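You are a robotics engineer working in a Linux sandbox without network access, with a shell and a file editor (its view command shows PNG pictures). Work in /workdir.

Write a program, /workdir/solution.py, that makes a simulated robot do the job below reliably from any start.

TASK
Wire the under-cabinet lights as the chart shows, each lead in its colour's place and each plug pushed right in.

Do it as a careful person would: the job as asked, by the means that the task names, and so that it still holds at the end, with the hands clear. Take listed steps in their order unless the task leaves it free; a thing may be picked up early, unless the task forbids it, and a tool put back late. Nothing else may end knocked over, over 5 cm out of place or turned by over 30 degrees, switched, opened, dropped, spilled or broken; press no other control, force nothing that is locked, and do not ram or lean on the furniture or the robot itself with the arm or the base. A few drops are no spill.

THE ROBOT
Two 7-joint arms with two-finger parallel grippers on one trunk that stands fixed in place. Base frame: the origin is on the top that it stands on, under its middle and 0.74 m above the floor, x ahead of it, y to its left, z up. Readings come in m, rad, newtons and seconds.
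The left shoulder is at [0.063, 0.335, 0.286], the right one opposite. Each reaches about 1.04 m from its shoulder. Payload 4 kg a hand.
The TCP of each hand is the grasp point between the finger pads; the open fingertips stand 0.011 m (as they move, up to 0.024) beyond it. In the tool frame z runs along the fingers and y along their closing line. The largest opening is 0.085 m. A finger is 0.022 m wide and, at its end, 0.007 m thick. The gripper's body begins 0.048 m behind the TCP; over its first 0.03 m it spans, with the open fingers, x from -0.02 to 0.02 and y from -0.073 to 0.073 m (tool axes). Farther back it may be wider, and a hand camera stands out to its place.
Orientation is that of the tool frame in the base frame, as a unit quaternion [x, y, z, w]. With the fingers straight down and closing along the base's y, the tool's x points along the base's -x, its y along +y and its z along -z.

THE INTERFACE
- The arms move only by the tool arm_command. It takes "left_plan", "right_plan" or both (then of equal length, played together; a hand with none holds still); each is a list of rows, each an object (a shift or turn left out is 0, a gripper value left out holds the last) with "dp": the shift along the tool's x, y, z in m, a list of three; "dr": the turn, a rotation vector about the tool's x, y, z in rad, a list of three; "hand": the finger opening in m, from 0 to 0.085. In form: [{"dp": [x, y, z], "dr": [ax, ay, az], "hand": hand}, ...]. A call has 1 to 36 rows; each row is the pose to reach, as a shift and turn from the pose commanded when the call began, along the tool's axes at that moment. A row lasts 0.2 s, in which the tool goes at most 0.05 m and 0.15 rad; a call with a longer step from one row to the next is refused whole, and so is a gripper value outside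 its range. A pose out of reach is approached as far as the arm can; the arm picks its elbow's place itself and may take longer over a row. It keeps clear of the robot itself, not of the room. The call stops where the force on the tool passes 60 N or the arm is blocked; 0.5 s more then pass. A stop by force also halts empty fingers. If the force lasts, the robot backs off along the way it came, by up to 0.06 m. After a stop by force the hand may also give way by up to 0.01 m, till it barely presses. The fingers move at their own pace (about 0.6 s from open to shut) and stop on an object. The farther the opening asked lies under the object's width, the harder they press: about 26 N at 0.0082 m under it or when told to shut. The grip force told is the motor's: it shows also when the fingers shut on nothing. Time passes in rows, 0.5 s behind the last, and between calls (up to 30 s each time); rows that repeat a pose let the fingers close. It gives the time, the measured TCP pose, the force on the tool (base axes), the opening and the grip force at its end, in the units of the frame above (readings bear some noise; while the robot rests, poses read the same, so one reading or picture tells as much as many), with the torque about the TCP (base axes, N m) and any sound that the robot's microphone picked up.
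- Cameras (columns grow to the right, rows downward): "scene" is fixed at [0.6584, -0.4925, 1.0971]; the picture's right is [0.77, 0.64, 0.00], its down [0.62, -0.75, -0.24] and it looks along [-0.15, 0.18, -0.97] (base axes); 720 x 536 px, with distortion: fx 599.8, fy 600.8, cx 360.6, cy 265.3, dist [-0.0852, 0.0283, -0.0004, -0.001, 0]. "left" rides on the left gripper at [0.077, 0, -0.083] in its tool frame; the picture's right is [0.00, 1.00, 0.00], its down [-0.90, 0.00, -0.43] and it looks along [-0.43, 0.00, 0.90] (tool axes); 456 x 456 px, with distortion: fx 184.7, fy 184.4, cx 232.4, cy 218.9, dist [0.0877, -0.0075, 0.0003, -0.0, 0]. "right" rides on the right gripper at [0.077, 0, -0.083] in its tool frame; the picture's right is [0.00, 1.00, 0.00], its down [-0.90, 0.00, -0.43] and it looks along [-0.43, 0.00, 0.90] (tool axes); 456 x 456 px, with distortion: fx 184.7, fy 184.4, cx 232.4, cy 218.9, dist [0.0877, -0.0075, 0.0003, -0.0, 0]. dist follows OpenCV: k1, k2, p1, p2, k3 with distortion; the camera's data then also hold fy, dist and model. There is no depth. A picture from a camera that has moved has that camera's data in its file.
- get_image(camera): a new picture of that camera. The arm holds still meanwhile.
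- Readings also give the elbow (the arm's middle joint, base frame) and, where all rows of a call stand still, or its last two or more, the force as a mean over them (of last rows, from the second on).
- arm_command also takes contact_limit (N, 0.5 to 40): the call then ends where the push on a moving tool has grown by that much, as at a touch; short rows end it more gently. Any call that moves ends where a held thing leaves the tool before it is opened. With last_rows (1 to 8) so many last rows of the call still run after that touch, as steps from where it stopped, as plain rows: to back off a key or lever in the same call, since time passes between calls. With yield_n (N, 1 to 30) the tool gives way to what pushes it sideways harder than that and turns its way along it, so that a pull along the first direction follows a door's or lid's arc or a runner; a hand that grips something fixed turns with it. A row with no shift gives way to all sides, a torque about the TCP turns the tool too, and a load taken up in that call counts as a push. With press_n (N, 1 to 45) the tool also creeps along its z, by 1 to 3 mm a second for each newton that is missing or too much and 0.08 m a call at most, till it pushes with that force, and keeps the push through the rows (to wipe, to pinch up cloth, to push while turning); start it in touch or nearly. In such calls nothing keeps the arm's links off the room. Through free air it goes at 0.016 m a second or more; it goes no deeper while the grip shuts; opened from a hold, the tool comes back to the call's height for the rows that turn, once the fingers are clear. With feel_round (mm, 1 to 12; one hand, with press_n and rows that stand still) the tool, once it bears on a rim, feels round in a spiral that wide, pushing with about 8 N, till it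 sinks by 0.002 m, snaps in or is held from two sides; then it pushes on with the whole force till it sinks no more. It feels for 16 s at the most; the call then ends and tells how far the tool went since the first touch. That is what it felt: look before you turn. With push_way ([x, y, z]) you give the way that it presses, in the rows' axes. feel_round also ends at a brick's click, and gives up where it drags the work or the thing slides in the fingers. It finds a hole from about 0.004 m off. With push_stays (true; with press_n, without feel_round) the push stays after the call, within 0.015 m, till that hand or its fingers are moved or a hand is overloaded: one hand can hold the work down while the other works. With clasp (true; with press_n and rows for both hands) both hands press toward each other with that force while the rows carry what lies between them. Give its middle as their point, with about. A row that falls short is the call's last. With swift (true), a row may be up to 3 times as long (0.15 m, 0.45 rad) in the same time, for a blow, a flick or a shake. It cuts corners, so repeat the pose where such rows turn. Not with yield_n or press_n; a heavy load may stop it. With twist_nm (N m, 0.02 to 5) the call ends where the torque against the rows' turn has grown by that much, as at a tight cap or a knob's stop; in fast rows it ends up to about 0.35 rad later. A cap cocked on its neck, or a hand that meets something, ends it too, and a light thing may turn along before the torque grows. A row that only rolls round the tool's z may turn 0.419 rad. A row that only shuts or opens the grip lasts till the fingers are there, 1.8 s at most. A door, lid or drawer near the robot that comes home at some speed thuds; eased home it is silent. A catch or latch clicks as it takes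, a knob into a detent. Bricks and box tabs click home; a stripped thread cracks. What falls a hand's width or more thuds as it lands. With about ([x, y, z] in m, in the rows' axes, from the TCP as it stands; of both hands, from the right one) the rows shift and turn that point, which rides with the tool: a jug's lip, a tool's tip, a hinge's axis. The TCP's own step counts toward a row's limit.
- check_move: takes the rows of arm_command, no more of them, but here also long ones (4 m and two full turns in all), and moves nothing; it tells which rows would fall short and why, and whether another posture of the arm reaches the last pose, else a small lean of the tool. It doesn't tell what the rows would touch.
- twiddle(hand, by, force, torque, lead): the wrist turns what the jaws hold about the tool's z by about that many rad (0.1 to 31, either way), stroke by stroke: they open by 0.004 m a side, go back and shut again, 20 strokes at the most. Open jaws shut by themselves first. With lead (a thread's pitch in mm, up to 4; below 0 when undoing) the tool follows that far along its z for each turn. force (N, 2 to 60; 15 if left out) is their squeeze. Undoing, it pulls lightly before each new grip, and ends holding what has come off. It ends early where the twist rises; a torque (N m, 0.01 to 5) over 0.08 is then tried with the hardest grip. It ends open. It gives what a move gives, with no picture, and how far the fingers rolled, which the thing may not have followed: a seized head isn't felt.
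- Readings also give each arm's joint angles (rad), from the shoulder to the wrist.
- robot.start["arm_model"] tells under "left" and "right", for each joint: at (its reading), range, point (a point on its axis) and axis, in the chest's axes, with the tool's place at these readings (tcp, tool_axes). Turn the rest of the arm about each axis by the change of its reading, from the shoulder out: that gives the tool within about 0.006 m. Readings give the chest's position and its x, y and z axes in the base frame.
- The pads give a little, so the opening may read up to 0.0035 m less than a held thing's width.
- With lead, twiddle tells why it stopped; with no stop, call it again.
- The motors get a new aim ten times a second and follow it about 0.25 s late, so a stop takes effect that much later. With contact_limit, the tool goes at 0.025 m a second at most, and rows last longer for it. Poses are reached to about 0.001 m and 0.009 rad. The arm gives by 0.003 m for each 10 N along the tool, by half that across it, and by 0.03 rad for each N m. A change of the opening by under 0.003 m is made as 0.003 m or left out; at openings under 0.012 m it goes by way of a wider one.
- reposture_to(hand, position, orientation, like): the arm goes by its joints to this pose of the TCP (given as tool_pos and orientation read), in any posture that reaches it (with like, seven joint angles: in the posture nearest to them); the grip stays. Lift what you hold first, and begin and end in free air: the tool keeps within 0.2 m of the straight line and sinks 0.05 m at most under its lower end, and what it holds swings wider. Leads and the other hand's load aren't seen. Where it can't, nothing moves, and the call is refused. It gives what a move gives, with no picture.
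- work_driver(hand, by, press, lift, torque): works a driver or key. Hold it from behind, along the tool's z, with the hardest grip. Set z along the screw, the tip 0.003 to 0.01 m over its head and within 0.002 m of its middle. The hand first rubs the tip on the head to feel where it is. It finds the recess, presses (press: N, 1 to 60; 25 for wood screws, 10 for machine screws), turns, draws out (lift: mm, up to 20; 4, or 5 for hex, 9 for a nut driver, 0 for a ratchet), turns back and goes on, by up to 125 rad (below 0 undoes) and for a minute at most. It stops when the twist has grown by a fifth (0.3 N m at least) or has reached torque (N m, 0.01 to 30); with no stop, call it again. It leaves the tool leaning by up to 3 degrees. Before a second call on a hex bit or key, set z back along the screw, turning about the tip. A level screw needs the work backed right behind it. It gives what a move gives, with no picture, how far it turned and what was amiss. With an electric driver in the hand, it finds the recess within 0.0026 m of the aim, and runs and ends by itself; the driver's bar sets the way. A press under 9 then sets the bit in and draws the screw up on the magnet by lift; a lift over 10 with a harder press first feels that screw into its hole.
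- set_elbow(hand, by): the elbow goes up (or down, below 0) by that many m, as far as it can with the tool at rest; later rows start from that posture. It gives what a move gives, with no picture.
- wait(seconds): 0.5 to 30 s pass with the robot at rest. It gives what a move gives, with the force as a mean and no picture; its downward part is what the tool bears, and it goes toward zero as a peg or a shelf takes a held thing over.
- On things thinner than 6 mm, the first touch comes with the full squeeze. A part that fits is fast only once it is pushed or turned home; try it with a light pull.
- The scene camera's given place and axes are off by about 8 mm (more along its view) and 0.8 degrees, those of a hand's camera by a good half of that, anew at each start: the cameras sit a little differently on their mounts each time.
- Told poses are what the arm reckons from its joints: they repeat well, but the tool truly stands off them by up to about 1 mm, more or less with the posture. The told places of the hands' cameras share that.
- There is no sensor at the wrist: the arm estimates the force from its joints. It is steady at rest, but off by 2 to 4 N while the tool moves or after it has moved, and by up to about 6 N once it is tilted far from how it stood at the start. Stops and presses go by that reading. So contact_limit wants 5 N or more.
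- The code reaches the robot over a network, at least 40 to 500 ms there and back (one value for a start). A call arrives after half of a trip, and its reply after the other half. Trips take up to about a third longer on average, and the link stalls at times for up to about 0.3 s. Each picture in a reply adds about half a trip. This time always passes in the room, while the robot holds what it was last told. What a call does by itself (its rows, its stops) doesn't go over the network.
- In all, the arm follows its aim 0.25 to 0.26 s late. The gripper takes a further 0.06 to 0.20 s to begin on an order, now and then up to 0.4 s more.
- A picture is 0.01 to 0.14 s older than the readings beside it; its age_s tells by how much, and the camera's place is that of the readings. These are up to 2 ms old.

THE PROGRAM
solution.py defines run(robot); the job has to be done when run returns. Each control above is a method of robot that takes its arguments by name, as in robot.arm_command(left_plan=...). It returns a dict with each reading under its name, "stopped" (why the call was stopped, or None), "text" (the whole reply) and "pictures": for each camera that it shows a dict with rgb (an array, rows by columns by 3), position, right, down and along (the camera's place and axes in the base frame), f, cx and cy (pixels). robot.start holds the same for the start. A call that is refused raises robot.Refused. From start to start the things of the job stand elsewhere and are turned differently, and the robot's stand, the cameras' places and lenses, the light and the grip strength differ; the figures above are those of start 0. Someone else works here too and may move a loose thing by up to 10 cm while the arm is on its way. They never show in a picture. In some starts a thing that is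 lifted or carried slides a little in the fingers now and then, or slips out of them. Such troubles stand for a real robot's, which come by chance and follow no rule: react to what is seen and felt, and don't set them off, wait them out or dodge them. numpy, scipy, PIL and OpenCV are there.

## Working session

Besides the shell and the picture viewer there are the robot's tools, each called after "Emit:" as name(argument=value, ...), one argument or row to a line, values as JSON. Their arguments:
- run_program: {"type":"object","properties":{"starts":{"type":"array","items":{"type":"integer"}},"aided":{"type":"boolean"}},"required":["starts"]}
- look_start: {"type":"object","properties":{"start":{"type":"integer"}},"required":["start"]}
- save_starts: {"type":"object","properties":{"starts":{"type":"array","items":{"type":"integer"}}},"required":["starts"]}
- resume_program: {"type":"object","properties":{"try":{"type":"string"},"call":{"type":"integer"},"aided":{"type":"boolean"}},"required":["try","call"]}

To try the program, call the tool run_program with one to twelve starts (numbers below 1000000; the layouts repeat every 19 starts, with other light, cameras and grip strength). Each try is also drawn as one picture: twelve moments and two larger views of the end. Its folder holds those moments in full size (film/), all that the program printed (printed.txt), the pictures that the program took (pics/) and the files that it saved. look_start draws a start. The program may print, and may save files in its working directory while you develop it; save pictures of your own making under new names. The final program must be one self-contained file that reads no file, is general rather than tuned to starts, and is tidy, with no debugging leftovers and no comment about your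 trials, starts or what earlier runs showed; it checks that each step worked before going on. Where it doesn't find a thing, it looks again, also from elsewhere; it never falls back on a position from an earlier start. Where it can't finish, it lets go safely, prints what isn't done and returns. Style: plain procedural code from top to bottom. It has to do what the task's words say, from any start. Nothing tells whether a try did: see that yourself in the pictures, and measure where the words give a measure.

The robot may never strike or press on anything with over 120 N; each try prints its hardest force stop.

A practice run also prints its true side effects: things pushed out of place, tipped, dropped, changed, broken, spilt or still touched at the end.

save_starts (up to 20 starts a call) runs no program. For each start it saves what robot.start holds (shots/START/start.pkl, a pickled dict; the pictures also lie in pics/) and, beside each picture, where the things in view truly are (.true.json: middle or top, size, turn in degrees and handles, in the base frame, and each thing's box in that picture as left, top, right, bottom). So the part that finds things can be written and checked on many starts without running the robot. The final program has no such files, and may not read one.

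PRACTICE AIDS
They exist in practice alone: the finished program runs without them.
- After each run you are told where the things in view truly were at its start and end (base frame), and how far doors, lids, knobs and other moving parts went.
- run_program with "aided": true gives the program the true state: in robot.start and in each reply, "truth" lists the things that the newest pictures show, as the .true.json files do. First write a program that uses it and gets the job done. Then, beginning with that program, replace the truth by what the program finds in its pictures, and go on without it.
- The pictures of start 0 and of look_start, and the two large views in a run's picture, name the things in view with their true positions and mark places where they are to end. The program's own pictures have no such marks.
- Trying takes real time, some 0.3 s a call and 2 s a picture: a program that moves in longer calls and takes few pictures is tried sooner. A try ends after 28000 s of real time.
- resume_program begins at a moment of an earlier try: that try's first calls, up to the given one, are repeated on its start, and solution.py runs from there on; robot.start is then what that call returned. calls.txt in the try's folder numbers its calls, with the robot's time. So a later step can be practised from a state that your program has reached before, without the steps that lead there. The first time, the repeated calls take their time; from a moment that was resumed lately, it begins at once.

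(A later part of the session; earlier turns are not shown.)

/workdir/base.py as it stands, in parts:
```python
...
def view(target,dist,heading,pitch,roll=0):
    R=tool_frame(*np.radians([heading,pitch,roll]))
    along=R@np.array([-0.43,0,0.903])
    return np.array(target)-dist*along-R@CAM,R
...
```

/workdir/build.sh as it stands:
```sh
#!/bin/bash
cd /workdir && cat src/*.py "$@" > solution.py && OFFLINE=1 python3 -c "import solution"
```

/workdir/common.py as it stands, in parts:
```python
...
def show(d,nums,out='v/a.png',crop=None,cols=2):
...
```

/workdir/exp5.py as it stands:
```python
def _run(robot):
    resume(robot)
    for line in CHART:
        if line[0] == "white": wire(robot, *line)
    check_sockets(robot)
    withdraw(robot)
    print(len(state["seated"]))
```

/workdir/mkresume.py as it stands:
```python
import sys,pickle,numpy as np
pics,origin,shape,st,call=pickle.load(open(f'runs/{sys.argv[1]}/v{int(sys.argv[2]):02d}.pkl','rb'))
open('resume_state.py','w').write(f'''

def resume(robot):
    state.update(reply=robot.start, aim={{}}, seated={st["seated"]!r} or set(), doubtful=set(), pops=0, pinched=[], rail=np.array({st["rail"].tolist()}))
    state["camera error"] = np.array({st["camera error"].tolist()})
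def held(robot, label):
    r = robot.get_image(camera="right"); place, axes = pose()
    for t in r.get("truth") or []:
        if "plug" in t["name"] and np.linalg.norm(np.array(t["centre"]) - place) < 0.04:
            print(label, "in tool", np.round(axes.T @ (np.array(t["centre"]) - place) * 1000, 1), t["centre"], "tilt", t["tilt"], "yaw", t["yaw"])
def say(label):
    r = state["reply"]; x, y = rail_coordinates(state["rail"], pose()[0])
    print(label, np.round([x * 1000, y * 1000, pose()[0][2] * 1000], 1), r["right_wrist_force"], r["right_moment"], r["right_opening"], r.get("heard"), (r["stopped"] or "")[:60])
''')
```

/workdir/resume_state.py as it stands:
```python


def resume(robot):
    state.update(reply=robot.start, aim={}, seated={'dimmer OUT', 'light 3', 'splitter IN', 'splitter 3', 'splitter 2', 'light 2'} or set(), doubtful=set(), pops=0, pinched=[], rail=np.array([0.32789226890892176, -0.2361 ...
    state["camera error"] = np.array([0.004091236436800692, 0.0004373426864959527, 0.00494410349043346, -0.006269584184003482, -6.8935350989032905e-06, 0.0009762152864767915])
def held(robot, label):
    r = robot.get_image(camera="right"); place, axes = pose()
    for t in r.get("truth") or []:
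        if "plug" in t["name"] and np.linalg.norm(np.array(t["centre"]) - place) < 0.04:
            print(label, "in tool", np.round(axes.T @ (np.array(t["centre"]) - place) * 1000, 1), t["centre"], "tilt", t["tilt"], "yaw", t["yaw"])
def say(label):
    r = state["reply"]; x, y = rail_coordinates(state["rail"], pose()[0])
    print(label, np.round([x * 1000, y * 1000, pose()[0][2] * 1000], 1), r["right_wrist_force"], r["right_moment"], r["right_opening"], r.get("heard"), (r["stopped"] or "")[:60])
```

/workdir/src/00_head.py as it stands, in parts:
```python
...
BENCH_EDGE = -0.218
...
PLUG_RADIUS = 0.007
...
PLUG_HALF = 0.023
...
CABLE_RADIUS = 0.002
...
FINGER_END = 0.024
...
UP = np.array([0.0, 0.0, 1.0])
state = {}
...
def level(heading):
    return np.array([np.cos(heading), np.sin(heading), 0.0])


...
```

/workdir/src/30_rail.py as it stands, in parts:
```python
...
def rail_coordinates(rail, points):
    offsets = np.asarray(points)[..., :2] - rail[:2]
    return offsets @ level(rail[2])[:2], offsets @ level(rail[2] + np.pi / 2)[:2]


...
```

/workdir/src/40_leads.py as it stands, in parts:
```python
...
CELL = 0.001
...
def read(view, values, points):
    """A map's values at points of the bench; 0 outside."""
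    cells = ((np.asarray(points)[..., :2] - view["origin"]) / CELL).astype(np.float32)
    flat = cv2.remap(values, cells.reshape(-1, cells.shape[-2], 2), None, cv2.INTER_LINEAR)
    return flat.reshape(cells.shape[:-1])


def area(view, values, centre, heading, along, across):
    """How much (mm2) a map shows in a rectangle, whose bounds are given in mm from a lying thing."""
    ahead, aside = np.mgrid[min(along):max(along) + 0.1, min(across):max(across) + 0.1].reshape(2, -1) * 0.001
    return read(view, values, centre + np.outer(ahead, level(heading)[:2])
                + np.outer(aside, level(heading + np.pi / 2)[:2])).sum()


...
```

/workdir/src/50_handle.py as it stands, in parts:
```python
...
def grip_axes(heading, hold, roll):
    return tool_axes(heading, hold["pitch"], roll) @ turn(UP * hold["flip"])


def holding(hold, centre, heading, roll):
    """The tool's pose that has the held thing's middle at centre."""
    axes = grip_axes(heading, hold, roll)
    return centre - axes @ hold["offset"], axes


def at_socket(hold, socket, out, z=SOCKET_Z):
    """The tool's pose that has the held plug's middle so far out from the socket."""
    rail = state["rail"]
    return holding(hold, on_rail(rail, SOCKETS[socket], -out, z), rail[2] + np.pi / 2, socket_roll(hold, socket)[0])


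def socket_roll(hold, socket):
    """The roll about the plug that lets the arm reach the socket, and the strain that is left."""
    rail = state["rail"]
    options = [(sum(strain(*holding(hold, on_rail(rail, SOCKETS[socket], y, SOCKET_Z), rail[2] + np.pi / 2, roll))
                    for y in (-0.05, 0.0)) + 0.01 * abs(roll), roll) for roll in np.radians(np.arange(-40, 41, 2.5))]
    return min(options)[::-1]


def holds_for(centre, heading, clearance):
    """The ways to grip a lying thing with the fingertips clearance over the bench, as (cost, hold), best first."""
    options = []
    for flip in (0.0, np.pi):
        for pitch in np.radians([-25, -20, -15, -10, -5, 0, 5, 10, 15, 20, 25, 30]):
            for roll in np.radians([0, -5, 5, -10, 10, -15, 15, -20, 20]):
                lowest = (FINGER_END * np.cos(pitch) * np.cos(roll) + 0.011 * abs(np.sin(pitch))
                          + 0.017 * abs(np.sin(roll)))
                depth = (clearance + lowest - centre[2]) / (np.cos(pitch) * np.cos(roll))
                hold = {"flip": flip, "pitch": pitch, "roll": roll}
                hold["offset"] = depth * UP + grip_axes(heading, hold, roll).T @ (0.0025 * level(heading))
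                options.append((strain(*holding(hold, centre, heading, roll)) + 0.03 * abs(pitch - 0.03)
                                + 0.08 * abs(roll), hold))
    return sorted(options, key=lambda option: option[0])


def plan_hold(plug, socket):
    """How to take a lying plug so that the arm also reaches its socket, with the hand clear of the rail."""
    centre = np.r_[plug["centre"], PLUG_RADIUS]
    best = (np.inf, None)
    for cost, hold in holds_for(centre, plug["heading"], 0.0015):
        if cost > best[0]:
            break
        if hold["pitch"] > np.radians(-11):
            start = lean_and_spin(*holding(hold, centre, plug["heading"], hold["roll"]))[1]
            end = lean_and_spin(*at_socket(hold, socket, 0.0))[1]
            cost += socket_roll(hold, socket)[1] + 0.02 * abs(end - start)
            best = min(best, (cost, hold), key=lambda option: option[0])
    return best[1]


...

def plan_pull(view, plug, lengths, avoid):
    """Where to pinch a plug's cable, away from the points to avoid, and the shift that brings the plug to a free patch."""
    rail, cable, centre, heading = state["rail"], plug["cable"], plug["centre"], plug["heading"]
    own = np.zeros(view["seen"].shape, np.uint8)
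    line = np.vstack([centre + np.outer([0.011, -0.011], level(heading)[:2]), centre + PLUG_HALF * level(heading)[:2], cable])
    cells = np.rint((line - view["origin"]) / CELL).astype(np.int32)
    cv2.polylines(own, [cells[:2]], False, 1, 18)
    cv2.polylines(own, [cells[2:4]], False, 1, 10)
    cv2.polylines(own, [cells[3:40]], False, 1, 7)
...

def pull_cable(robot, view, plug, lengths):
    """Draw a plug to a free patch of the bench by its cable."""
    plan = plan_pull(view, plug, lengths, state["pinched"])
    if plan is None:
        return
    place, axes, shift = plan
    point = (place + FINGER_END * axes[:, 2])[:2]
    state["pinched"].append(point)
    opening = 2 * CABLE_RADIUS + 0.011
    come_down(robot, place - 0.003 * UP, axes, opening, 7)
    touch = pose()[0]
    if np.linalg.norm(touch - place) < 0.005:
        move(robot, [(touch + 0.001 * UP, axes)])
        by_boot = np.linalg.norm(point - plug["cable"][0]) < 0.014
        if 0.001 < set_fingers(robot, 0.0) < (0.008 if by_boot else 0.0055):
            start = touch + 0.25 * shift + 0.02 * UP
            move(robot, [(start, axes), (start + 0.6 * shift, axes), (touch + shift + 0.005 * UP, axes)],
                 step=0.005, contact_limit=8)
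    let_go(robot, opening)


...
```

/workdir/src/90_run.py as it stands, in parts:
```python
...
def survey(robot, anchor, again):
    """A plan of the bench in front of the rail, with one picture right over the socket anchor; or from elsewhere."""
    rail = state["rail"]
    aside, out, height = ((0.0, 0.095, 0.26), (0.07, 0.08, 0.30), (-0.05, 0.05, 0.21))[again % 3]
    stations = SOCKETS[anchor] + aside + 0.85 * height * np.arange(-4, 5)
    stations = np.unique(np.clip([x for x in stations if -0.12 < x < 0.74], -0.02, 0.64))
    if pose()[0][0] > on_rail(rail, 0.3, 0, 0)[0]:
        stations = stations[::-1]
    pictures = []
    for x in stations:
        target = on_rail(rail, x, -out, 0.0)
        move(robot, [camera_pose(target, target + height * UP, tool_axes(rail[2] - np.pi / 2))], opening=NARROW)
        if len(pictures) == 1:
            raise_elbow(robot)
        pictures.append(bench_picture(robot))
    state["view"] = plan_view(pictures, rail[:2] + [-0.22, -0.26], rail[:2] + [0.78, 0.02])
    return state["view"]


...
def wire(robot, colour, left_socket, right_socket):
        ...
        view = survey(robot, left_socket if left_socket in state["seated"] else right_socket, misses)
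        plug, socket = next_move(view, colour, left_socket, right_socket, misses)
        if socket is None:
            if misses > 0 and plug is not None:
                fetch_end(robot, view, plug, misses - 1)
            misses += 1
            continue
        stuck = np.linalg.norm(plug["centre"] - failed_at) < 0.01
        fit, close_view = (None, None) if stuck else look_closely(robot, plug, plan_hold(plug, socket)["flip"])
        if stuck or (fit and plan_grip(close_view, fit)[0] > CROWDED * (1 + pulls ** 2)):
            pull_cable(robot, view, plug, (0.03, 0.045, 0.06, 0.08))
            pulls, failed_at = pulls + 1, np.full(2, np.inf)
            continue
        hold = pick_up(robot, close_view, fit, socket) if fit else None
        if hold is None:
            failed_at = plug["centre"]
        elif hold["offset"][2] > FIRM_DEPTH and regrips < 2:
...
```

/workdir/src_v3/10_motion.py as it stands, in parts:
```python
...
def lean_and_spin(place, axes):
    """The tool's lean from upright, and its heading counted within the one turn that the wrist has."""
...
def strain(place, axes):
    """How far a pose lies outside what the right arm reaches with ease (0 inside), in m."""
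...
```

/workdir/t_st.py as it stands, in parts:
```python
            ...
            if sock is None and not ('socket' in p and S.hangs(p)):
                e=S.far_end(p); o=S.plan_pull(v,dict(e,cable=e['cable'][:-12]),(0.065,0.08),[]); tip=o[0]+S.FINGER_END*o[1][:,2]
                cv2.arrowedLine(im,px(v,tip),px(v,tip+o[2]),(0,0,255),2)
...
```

View /workdir/v/a.png

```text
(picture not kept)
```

```bash
cd /workdir && python3 mkresume.py 018_start52 16 && ./build.sh dbg.py resume_state.py exp5.py
```

```text
(no output)
```

Emit:
resume_program(
  try="018_start52",
  call=170,
)

```text
start 52: the program ran to its end; ended at 611 s after 87 calls; force stops 0; side effects: none; picture: runs/022_start52/film.png
truly, at the start (base frame, m): black lead middle [0.266, -0.279, 0.003]; black plug middle [0.347, -0.321, 0.007], turned 88.0 degrees; black plug middle [0.357, -0.282, 0.007], turned -109.0 degrees; blue lead middle [0.426, -0.268, 0.005]; blue plug middle [0.505, -0.306, 0.007], turned 75.0 degrees; blue plug middle [0.517, -0.268, 0.007], turned 82.0 degrees; white lead middle [0.786, -0.298, 0.003]; white plug middle [0.667, -0.326, 0.007], turned 103.0 degrees; white plug middle [0.659, -0.286, 0.007], turned -80.0 degrees; white lead middle [0.47, -0.319, 0.002]; white plug middle [0.595, -0.313, 0.007], turned 105.0 degrees; white plug middle [0.587, -0.274, 0.007], turned -83.0 degrees; white lead middle [0.872, -0.341, 0.002]; white plug middle [0.746, -0.349, 0.007], turned 90.0 degrees; white plug middle [0.75, -0.309, 0.007], turned -103.0 degrees; wiring chart middle [0.491, -0.011, 0.133], turned 0.0 degrees
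truly, at the end (base frame, m): black lead middle [0.265, -0.281, 0.003]; black plug middle [0.347, -0.321, 0.007], turned -126.0 degrees; black plug middle [0.349, -0.303, 0.007], turned 97.0 degrees; blue lead middle [0.431, -0.316, 0.022]; blue plug middle [0.5, -0.249, 0.032], turned -1.0 degrees; blue plug middle [0.437, -0.248, 0.031], turned 70.0 degrees; white lead middle [0.948, -0.337, 0.007]; white plug middle [0.848, -0.296, 0.009], turned -68.0 degrees; white plug middle [0.839, -0.275, 0.007], turned 105.0 degrees; white lead middle [0.699, -0.357, 0.015]; white plug middle [0.815, -0.249, 0.032], turned 169.0 degrees; white plug middle [0.583, -0.249, 0.032], turned 68.0 degrees; white lead middle [0.774, -0.343, 0.011]; white plug middle [0.624, -0.249, 0.031], turned 2.0 degrees; white plug middle [0.915, -0.249, 0.03], turned 5.0 degrees; leaflet middle [0.59, 0.221, 0.133], turned 180.0 degrees
6
STEPS s?s?fs?fs?fs?f|
```

```bash
cd /workdir && grep -v "survey\|raise_elbow" runs/022_start52/log.txt | cut -c1-130 | head -50; python3 -c "
from common import *
show('022_start52',[3,4,5,6,7,8,9,10],crop=(480,1000))"
```

```text
LEADS 1 white 1 []  4.2s
STRAY 102 11.4s
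LEADS 2 white 1 []  4.1s
STRAY 102 12.4s
PULL 3 ([852.6, -255.3, 26.3], [31.0, -57.1, -0.0])
  #17 t=450 come_down [852.9, -254.8, 74.3] F [-0.8, 0.1, -2.6] o 0.0152 0.1 q3 0.208
  #18 t=453 come_down [852.6, -255.3, 34.7] F [-0.6, -1.7, -1.4] o 0.0152 0.1 q3 0.201 stopped in row 10 (right hand): the force o
  #19 t=454 let_go [852.7, -255.5, 34.3] F [-0.8, -1.7, -0.5] o 0.0152 0.0 q3 0.201
  #20 t=455 let_go [842.0, -255.0, 109.5] F [-0.8, 0.2, -3.3] o 0.0152 0.0 q3 0.204
LEADS 4 white 1 []  4.6s
STRAY 102 11.0s
PULL 5 ([877.2, -271.4, 29.0], [26.4, -59.4, -0.0])
  #31 t=488 come_down [877.7, -271.4, 74.8] F [-0.9, -1.2, -4.3] o 0.0152 0.1 q3 0.485
  #32 t=491 come_down [877.5, -271.3, 28.6] F [-3.4, -2.2, 0.1] o 0.0152 0.7 q3 0.473
  #33 t=492 come_down [877.5, -271.3, 28.7] F [-2.4, -2.1, -1.5] o 0.0152 0.1 q3 0.473
  #34 t=493 pull_cable [877.4, -270.5, 29.0] F [-1.2, -2.4, -3.4] o 0.0152 0.0 q3 0.473
  #35 t=494 pull_cable [877.5, -270.8, 29.3] F [-2.1, -2.1, -2.2] o 0.0 30.9 q3 0.478
  #36 t=495 let_go [877.6, -270.8, 29.2] F [-2.1, -2.1, -2.2] o 0.0152 0.1 q3 0.478
  #37 t=497 let_go [864.4, -267.2, 109.3] F [-0.5, -1.9, -2.5] o 0.0152 0.2 q3 0.487
LEADS 6 white 1 []  4.1s
STRAY 102 12.8s
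PULL 7 ([868.2, -263.0, 27.8], [28.0, -58.7, -0.0])
  #46 t=531 come_down [868.0, -262.0, 95.1] F [-0.7, -1.7, -3.5] o 0.0152 0.0 q3 0.524
  #47 t=532 come_down [868.8, -263.1, 75.0] F [-2.2, -0.3, -1.5] o 0.0152 0.1 q3 0.518
  #48 t=535 come_down [869.7, -262.1, 28.5] F [-2.5, -2.0, 2.1] o 0.0152 0.0 q3 0.508
  #49 t=536 come_down [869.5, -262.4, 28.9] F [-1.9, -1.5, -0.7] o 0.0152 0.0 q3 0.51
  #50 t=537 pull_cable [869.5, -261.9, 29.0] F [-1.4, -2.5, -2.5] o 0.0152 0.1 q3 0.51
  #51 t=538 pull_cable [869.9, -261.7, 29.6] F [-1.8, -0.6, -3.1] o 0.0 26.1 q3 0.51
  #52 t=539 let_go [869.7, -261.8, 29.2] F [-2.5, -1.9, -2.6] o 0.0147 0.1 q3 0.51
  #53 t=541 let_go [858.2, -256.8, 110.0] F [-0.9, -0.1, -2.6] o 0.0147 0.0 q3 0.545
LEADS 8 white 1 []  4.5s
STRAY 96 13.0s
PULL 9 ([879.7, -260.5, 27.8], [24.9, -60.1, -0.0])
  #62 t=575 come_down [880.0, -260.1, 94.5] F [-3.0, -1.2, -3.8] o 0.0147 0.1 q3 0.414
  #63 t=577 come_down [880.2, -260.3, 74.3] F [-1.4, -1.5, -3.1] o 0.0147 0.0 q3 0.408
  #64 t=579 come_down [880.8, -260.2, 27.8] F [-1.9, -0.4, 1.3] o 0.0147 0.1 q3 0.4
  #65 t=580 come_down [880.5, -260.0, 27.9] F [0.0, -0.9, -0.3] o 0.0147 0.1 q3 0.4
  #66 t=581 pull_cable [880.7, -259.3, 28.0] F [-2.4, -0.6, -1.0] o 0.0147 0.0 q3 0.4
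  #67 t=582 pull_cable [880.8, -259.3, 27.9] F [-1.7, -0.7, -2.1] o 0.0015 32.5 q3 0.4
  #68 t=587 pull_cable [905.9, -319.6, 32.5] F [-2.2, -0.5, -1.0] o 0.0015 33.2 q3 0.377
  #69 t=588 let_go [905.6, -319.8, 32.0] F [-1.6, -2.0, -1.9] o 0.0145 0.1 q3 0.377
  #70 t=590 let_go [893.3, -316.9, 110.1] F [-1.4, 0.0, -2.2] o 0.0145 0.1 q3 0.375
  #71 t=593 look_at_sockets [762.0, -333.2, 96.7] F [0.5, -1.1, -1.0] o 0.0235 0.0 q3 0.014
  #73 t=595 look_at_sockets [884.5, -332.6, 88.9] F [-2.4, -0.7, -3.8] o 0.0235 0.1 q3 0.037
  #75 t=598 look_at_sockets [562.3, -332.1, 96.4] F [2.4, 0.5, -1.3] o 0.0235 0.1 q3 0.009
  #77 t=600 look_at_sockets [385.7, -332.0, 96.7] F [1.7, 0.0, -1.3] o 0.0235 0.2 q3 0.009
SOCKETS {'light 2': -1.9, 'light 3': -1.2, 'splitter IN': -0.8, 'splitter 2': -1.6, 'splitter 3': -1.4, 'dimmer OUT': -0.9} seated
  #79 t=601 withdraw [385.8, -332.6, 219.8] F [0.2, 1.2, -3.2] o 0.0235 0.2 q3 -0.003
STEPS s?s?fs?fs?fs?f|
```

View /workdir/v/a.png

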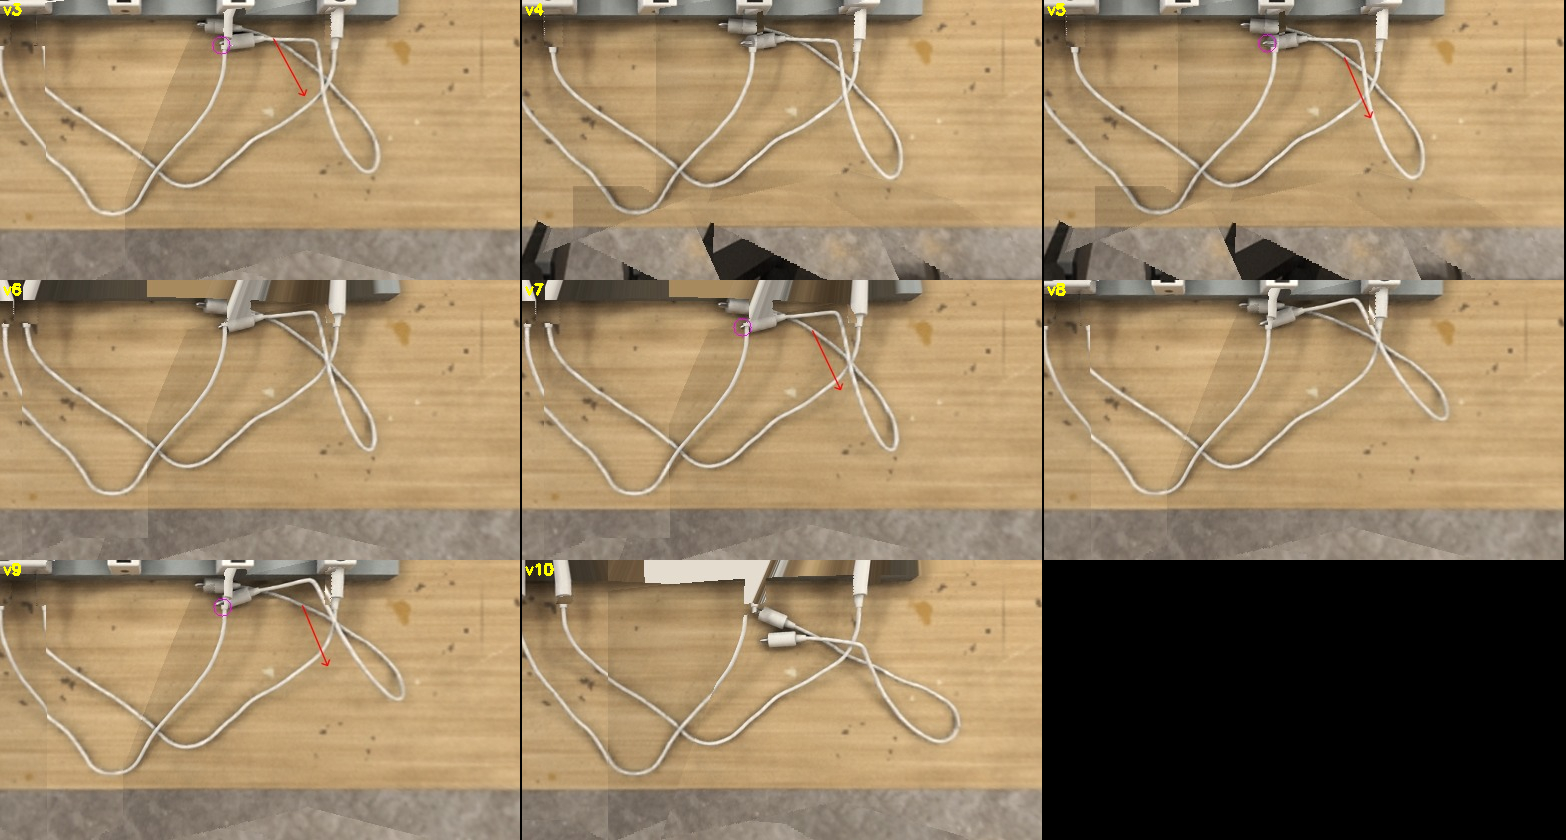

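```bash
cd /workdir && cat > ed.py <<'E'
import re
def sub(f,a,b):
    s=open(f).read(); assert s.count(a)==1,(f,a,s.count(a)); open(f,'w').write(s.replace(a,b))
def subdef(f,name,new):
    s=open(f).read(); m=re.search(r'def '+name+r'\(.*?(\n\n\n|\Z)',s,re.S); open(f,'w').write(s.replace(m.group(0),new.strip('\n')+'\n\n\n' if new else ''))
D='src/00_head.py'; M='src/10_motion.py'; C='src/20_camera.py'; A='src/30_rail.py'; L='src/40_leads.py'; H='src/50_handle.py'; R='src/90_run.py'
E
python3 - <<'E'
from ed import *
subdef(H,'holds_for','''
def holds_for(centre, heading, clearance, pitches, rolls):
    """The ways to grip a lying thing with the fingertips clearance over the bench, as (cost, hold), best first."""
    options = []
    for flip in (0.0, np.pi):
        for pitch in np.radians(pitches):
            for roll in np.radians(rolls):
                lowest = (FINGER_END * np.cos(pitch) * np.cos(roll) + 0.011 * abs(np.sin(pitch))
                          + 0.017 * abs(np.sin(roll)))
                depth = (clearance + lowest - centre[2]) / (np.cos(pitch) * np.cos(roll))
                hold = {"flip": flip, "pitch": pitch, "roll": roll}
                hold["offset"] = depth * UP + grip_axes(heading, hold, roll).T @ (0.0025 * level(heading))
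                options.append((strain(*holding(hold, centre, heading, roll)) + 0.03 * abs(pitch - 0.03)
                                + 0.08 * abs(roll), hold))
    return sorted(options, key=lambda option: option[0])
''')
subdef(H,'plan_hold','''
def plan_hold(plug, socket):
    """How to take a lying plug so that the arm also reaches its socket, with the hand clear of the rail."""
    centre = np.r_[plug["centre"], PLUG_RADIUS]
    best = (np.inf, None)
    for cost, hold in holds_for(centre, plug["heading"], 0.0015, range(-10, 31, 5), range(-20, 21, 5)):
        if cost > best[0]:
            break
        start = lean_and_spin(*holding(hold, centre, plug["heading"], hold["roll"]))[1]
        end = lean_and_spin(*at_socket(hold, socket, 0.0))[1]
        cost += socket_roll(hold, socket)[1] + 0.02 * abs(end - start)
        best = min(best, (cost, hold), key=lambda option: option[0])
    return best[1]
''')
subdef(H,'plan_pull','''
def others_than(view, plug):
    """A map of all that lies on the bench or stands over it, but for this plug and the start of its cable."""
    own = np.zeros(view["seen"].shape, np.uint8)
    line = np.vstack([plug["centre"] + np.outer([0.011, -0.011, PLUG_HALF], level(plug["heading"])[:2]), plug["cable"]])
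    cells = np.rint((line - view["origin"]) / CELL).astype(np.int32)
    cv2.polylines(own, [cells[:2]], False, 1, 18)
    cv2.polylines(own, [cells[2:4]], False, 1, 10)
    cv2.polylines(own, [cells[3:55]], False, 1, 7)
    foreign = np.max([view[colour] for colour in ("white", "blue") if colour != plug["colour"]], axis=0) > 0.5
    return np.maximum(view["clutter"] * np.maximum(1 - own, foreign), view["fixed"])


def plan_pull(view, plug, lengths):
    """The tool's pose for a pinch at a new place of a plug's cable, and the shift that takes the plug to a free patch."""
    rail, cable, centre = state["rail"], plug["cable"], plug["centre"]
    others = others_than(view, plug)
    pinches = []
    for index in range(min(45, len(cable) - 3)):
        ahead = (cable[index - 3] if index > 2 else centre) - cable[index + 2]
        way = np.arctan2(ahead[1], ahead[0])
        out = -rail_coordinates(rail, cable[index])[1]
        cost = (2 * area(view, others, cable[index], way, (-12, 12), (-8, 8))
                + area(view, others, cable[index], way, (-12, 12), (-15, 15)) + 2.0 * index
                + sum(100 for point in state["pinched"] if np.linalg.norm(point - cable[index]) < 0.012)
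                + 5000 * max(0.0, 0.035 - out) + 10000 * max(0.0, out + BENCH_EDGE + 0.02))
        pinches.append((cost, index, way))
    options = []
    for cost, index, way in sorted(pinches)[:12]:
        point = np.r_[cable[index], CABLE_RADIUS]
        effort, hold = holds_for(point, way, 0.0, range(-35, 36, 5), (-5, 0, 5))[0]
        place, axes = holding(hold, point, way, hold["roll"])
        for length in lengths:
            for swerve in np.radians(np.arange(-105, 106, 15)):
                shift = -length * level(way + swerve)
                outs = [-rail_coordinates(rail, spot + shift[:2])[1] for spot in (centre, cable[index])]
                stray = sum(max(0.0, 0.045 - out, out + BENCH_EDGE + 0.04) for out in outs)
                crowd = area(view, others, centre + shift[:2], plug["heading"], (-22, 20), (-23, 23))
                options.append((cost + 0.6 * crowd + 3000 * (stray + strain(place + shift, axes) + strain(place, axes))
                                + 1000 * effort + (10 + 3 * index) * swerve ** 2 + 200 * length, place, axes, shift))
    return min(options, key=lambda option: option[0])[1:] if options else None
''')
sub(H,'plan_pull(view, plug, lengths, state["pinched"])','plan_pull(view, plug, lengths)')
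sub(R,'(-0.05, 0.05, 0.21)','(-0.06, 0.125, 0.27)')
sub('dbg.py','view, plug, lengths, avoid):','view, plug, lengths):')
sub('t_st.py','(0.065,0.08),[])','(0.065,0.08))')
E
python3 mkresume.py 018_start52 16 && ./build.sh dbg.py resume_state.py exp5.py
```

```text
(no output)
```

Emit:
resume_program(
  try="018_start52",
  call=170,
)

```text
start 52: the program ran to its end; ended at 603 s after 79 calls; force stops 0; side effects: none; picture: runs/023_start52/film.png
truly, at the start (base frame, m): black lead middle [0.266, -0.279, 0.003]; black plug middle [0.347, -0.321, 0.007], turned 88.0 degrees; black plug middle [0.357, -0.282, 0.007], turned -109.0 degrees; blue lead middle [0.426, -0.268, 0.005]; blue plug middle [0.505, -0.306, 0.007], turned 75.0 degrees; blue plug middle [0.517, -0.268, 0.007], turned 82.0 degrees; white lead middle [0.786, -0.298, 0.003]; white plug middle [0.667, -0.326, 0.007], turned 103.0 degrees; white plug middle [0.659, -0.286, 0.007], turned -80.0 degrees; white lead middle [0.47, -0.319, 0.002]; white plug middle [0.595, -0.313, 0.007], turned 105.0 degrees; white plug middle [0.587, -0.274, 0.007], turned -83.0 degrees; white lead middle [0.872, -0.341, 0.002]; white plug middle [0.746, -0.349, 0.007], turned 90.0 degrees; white plug middle [0.75, -0.309, 0.007], turned -103.0 degrees; wiring chart middle [0.491, -0.011, 0.133], turned 0.0 degrees
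truly, at the end (base frame, m): black lead middle [0.265, -0.281, 0.003]; black plug middle [0.347, -0.321, 0.007], turned -126.0 degrees; black plug middle [0.349, -0.303, 0.007], turned 97.0 degrees; blue lead middle [0.431, -0.316, 0.022]; blue plug middle [0.5, -0.249, 0.032], turned -1.0 degrees; blue plug middle [0.437, -0.248, 0.031], turned 70.0 degrees; white lead middle [0.898, -0.308, 0.012]; white plug middle [0.821, -0.262, 0.007], turned -72.0 degrees; white plug middle [0.798, -0.244, 0.007], turned -98.0 degrees; white lead middle [0.696, -0.358, 0.014]; white plug middle [0.814, -0.25, 0.031], turned 174.0 degrees; white plug middle [0.583, -0.249, 0.032], turned 67.0 degrees; white lead middle [0.772, -0.344, 0.012]; white plug middle [0.624, -0.249, 0.031], turned 2.0 degrees; white plug middle [0.914, -0.249, 0.031], turned -2.0 degrees; leaflet middle [0.59, 0.221, 0.133], turned 180.0 degrees
6
STEPS s?s?fs?fs?fs?f|
```

```bash
cd /workdir && ls && ls runs | tail -8 && wc -l src/*.py && cat runs/023_start52/log.txt | head -100
```

```text
ba.py
base.py
build.sh
cal0.pkl
cal7.pkl
common.py
dbg.py
e1.py
ed.py
exp1.py
exp2.py
exp3.py
exp4.py
exp5.py
mkresume.py
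pics
resume_state.py
runs
shots
smoke.py
solution.py
src
src_v1
src_v2
src_v3
start0
t_1.py
t_b.py
t_cal.py
t_cal2.py
t_ch.py
t_det.py
t_f.py
t_g.py
t_l.py
t_lay.py
t_mos.py
t_p.py
t_push.py
t_r.py
t_reg.py
t_s.py
t_seq.py
t_st.py
t_tr.py
t_w2.py
v
018_start51
018_start52
018_start54
019_start40
020_start40
021_start45
022_start52
023_start52
   64 src/00_head.py
  114 src/10_motion.py
   72 src/20_camera.py
  129 src/30_rail.py
  318 src/40_leads.py
  415 src/50_handle.py
  128 src/90_run.py
 1240 total
  #1 t=399 survey [864.4, -407.6, 161.5] F [-3.0, -0.2, -2.2] o 0.0245 0.1 q3 -0.12
  #3 t=400 survey [715.7, -407.2, 177.8] F [-0.4, -0.3, -0.5] o 0.0245 0.0 q3 -0.108
  #5 t=403 survey [495.1, -408.2, 177.7] F [0.4, 1.2, -2.3] o 0.0245 0.1 q3 -0.131
  #7 t=405 survey [318.3, -408.4, 178.1] F [0.7, -0.1, -2.0] o 0.0245 0.0 q3 -0.136
LEADS 1 white 1 []  4.0s
STRAY 102 13.1s
  #9 t=424 survey [321.0, -393.2, 217.2] F [1.1, 2.5, -2.0] o 0.0245 0.0 q3 -0.155
  #11 t=427 survey [530.9, -393.7, 218.2] F [-0.2, 0.4, -0.3] o 0.0245 0.0 q3 -0.168
  #13 t=429 survey [751.5, -393.2, 215.2] F [-1.2, 0.7, -0.9] o 0.0245 0.1 q3 -0.148
  #15 t=431 survey [870.4, -392.1, 193.6] F [-3.0, -1.9, -3.5] o 0.0245 0.1 q3 -0.161
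LEADS 2 white 1 []  4.8s
STRAY 102 11.9s
PULL 3 ([873.5, -262.7, 26.0], [24.9, -60.1, -0.0])
  #17 t=454 come_down [874.5, -261.6, 74.7] F [-2.8, -0.8, -1.9] o 0.0152 0.1 q3 0.621
  #18 t=456 come_down [875.3, -261.0, 28.9] F [-3.2, -0.5, 4.3] o 0.0155 0.1 q3 0.62
  #19 t=457 pull_cable [875.3, -261.0, 28.9] F [-1.6, -1.1, 3.1] o 0.0155 0.1 q3 0.621
  #20 t=458 pull_cable [876.2, -258.8, 29.1] F [-1.0, -0.9, 1.6] o 0.0 23.3 q3 0.616
  #21 t=460 let_go [876.4, -258.7, 29.6] F [-1.6, -2.6, -1.1] o 0.0147 0.0 q3 0.618
  #22 t=462 let_go [861.1, -249.5, 103.1] F [-0.5, -2.5, -3.2] o 0.0147 0.1 q3 0.611
  #23 t=466 survey [818.3, -437.9, 176.1] F [-0.4, -1.0, -2.9] o 0.024 0.0 q3 -0.22
  #25 t=468 survey [655.6, -437.4, 188.7] F [0.6, 0.9, -1.5] o 0.024 0.1 q3 -0.209
  #27 t=470 survey [425.9, -437.9, 187.8] F [-1.4, 1.0, -1.5] o 0.024 0.1 q3 -0.234
LEADS 4 white 1 []  4.6s
STRAY 73 12.8s
PULL 5 ([860.8, -258.3, 26.3], [-8.5, -64.4, -0.0])
  #29 t=493 come_down [863.1, -257.4, 75.9] F [-1.7, -1.2, -1.6] o 0.0147 0.1 q3 0.529
  #30 t=496 come_down [862.7, -258.1, 29.3] F [-1.2, -1.7, 1.9] o 0.0147 0.1 q3 0.525
  #31 t=497 pull_cable [862.6, -258.4, 29.5] F [-0.9, -0.8, 2.4] o 0.0147 0.0 q3 0.527
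  #32 t=498 pull_cable [863.2, -256.9, 29.7] F [-0.9, 0.1, 1.1] o 0.0 26.7 q3 0.522
  #33 t=499 let_go [862.9, -257.7, 29.8] F [-1.4, -0.3, 1.0] o 0.0145 0.0 q3 0.527
  #34 t=501 let_go [850.8, -249.2, 105.1] F [-1.6, -0.1, -2.7] o 0.0147 0.0 q3 0.527
  #35 t=505 survey [862.9, -407.8, 156.2] F [-2.0, -1.0, -3.0] o 0.024 0.1 q3 -0.143
  #37 t=507 survey [714.7, -406.5, 173.0] F [0.2, -1.4, -1.8] o 0.024 0.1 q3 -0.129
  #39 t=509 survey [493.6, -405.4, 174.2] F [-1.6, -1.3, -2.0] o 0.024 0.0 q3 -0.185
  #41 t=511 survey [316.6, -405.3, 175.3] F [0.2, 0.9, -1.7] o 0.024 0.0 q3 -0.161
LEADS 6 white 1 []  4.6s
STRAY 102 13.3s
PULL 7 ([834.2, -256.0, 26.0], [55.4, -34.0, -0.0])
  #43 t=535 come_down [834.3, -256.0, 67.5] F [-1.5, -0.1, -3.0] o 0.0147 0.1 q3 0.122
  #44 t=538 come_down [835.5, -257.0, 31.0] F [1.2, -1.3, -1.1] o 0.0147 0.0 q3 0.115 stopped in row 10 (right hand): the force on the tool changed by as much as was asked; the
  #45 t=539 let_go [835.1, -256.7, 31.3] F [2.3, -1.9, -1.7] o 0.0145 0.0 q3 0.115
  #46 t=540 let_go [826.0, -257.6, 109.3] F [-0.8, -0.3, -1.3] o 0.0147 0.0 q3 0.115
  #47 t=543 survey [869.4, -392.4, 192.3] F [-1.5, -0.1, -3.4] o 0.024 0.1 q3 -0.134
  #49 t=545 survey [750.3, -392.2, 214.4] F [0.0, 1.0, -1.2] o 0.024 0.1 q3 -0.131
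  #51 t=547 survey [528.9, -394.2, 216.4] F [1.7, 1.2, -1.6] o 0.024 0.1 q3 -0.136
  #53 t=549 survey [318.1, -395.9, 215.1] F [-0.5, -0.6, 0.2] o 0.024 0.0 q3 -0.133
LEADS 8 white 1 []  5.2s
STRAY 102 12.9s
PULL 9 ([879.3, -250.7, 27.4], [13.3, -63.6, -0.0])
  #55 t=574 come_down [878.2, -250.4, 94.0] F [-0.3, 0.1, -4.0] o 0.0147 0.1 q3 0.581
  #56 t=574 come_down [878.2, -249.0, 74.3] F [-2.6, -1.5, -3.9] o 0.0147 0.0 q3 0.583
  #57 t=577 come_down [878.9, -249.4, 28.7] F [-2.4, -1.4, 3.1] o 0.0152 0.3 q3 0.585
  #58 t=578 come_down [878.6, -249.4, 29.0] F [-0.5, -1.7, 0.5] o 0.0147 0.0 q3 0.585
  #59 t=579 pull_cable [877.8, -249.0, 29.5] F [-0.3, -1.6, -2.5] o 0.0147 0.0 q3 0.583
  #60 t=580 pull_cable [877.9, -248.1, 29.3] F [-1.0, -0.5, -3.1] o 0.0 26.1 q3 0.585
  #61 t=581 let_go [878.0, -249.1, 29.7] F [-1.9, -1.6, -3.4] o 0.0147 0.0 q3 0.585
  #62 t=583 let_go [863.8, -237.1, 109.7] F [-0.2, 0.3, -2.2] o 0.0147 0.1 q3 0.581
  #63 t=588 look_at_sockets [760.6, -332.2, 97.6] F [-1.0, 0.2, -1.6] o 0.024 0.1 q3 -0.168
  #65 t=590 look_at_sockets [883.2, -331.6, 90.0] F [-1.4, -0.2, -2.1] o 0.024 0.1 q3 -0.164
  #67 t=592 look_at_sockets [561.6, -333.9, 97.5] F [1.0, 0.4, -1.5] o 0.024 0.0 q3 -0.15
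  #69 t=594 look_at_sockets [384.5, -334.5, 96.8] F [0.5, -0.6, -1.1] o 0.024 0.1 q3 -0.182
SOCKETS {'light 2': 1.7, 'light 3': -1.1, 'splitter IN': -1.0, 'splitter 2': -1.5, 'splitter 3': -1.3, 'dimmer OUT': -0.7} seated 6 pops 0 set()
  #71 t=595 withdraw [384.8, -335.3, 220.1] F [0.8, 0.2, -2.5] o 0.024 0.1 q3 -0.237
  #72 t=597 survey [362.8, -408.4, 177.0] F [1.8, 0.5, -1.6] o 0.024 0.0 q3 -0.155
  #74 t=599 survey [582.4, -409.1, 175.9] F [0.6, 0.5, -0.7] o 0.024 0.0 q3 -0.117
  #76 t=601 survey [775.8, -409.3, 173.0] F [-1.5, 1.2, -3.4] o 0.024 0.0 q3 -0.112
  #78 t=603 survey [878.8, -410.1, 151.5] F [-1.1, -1.4, -3.0] o 0.024 0.1 q3 -0.138
STEPS s?s?fs?fs?fs?f|
```

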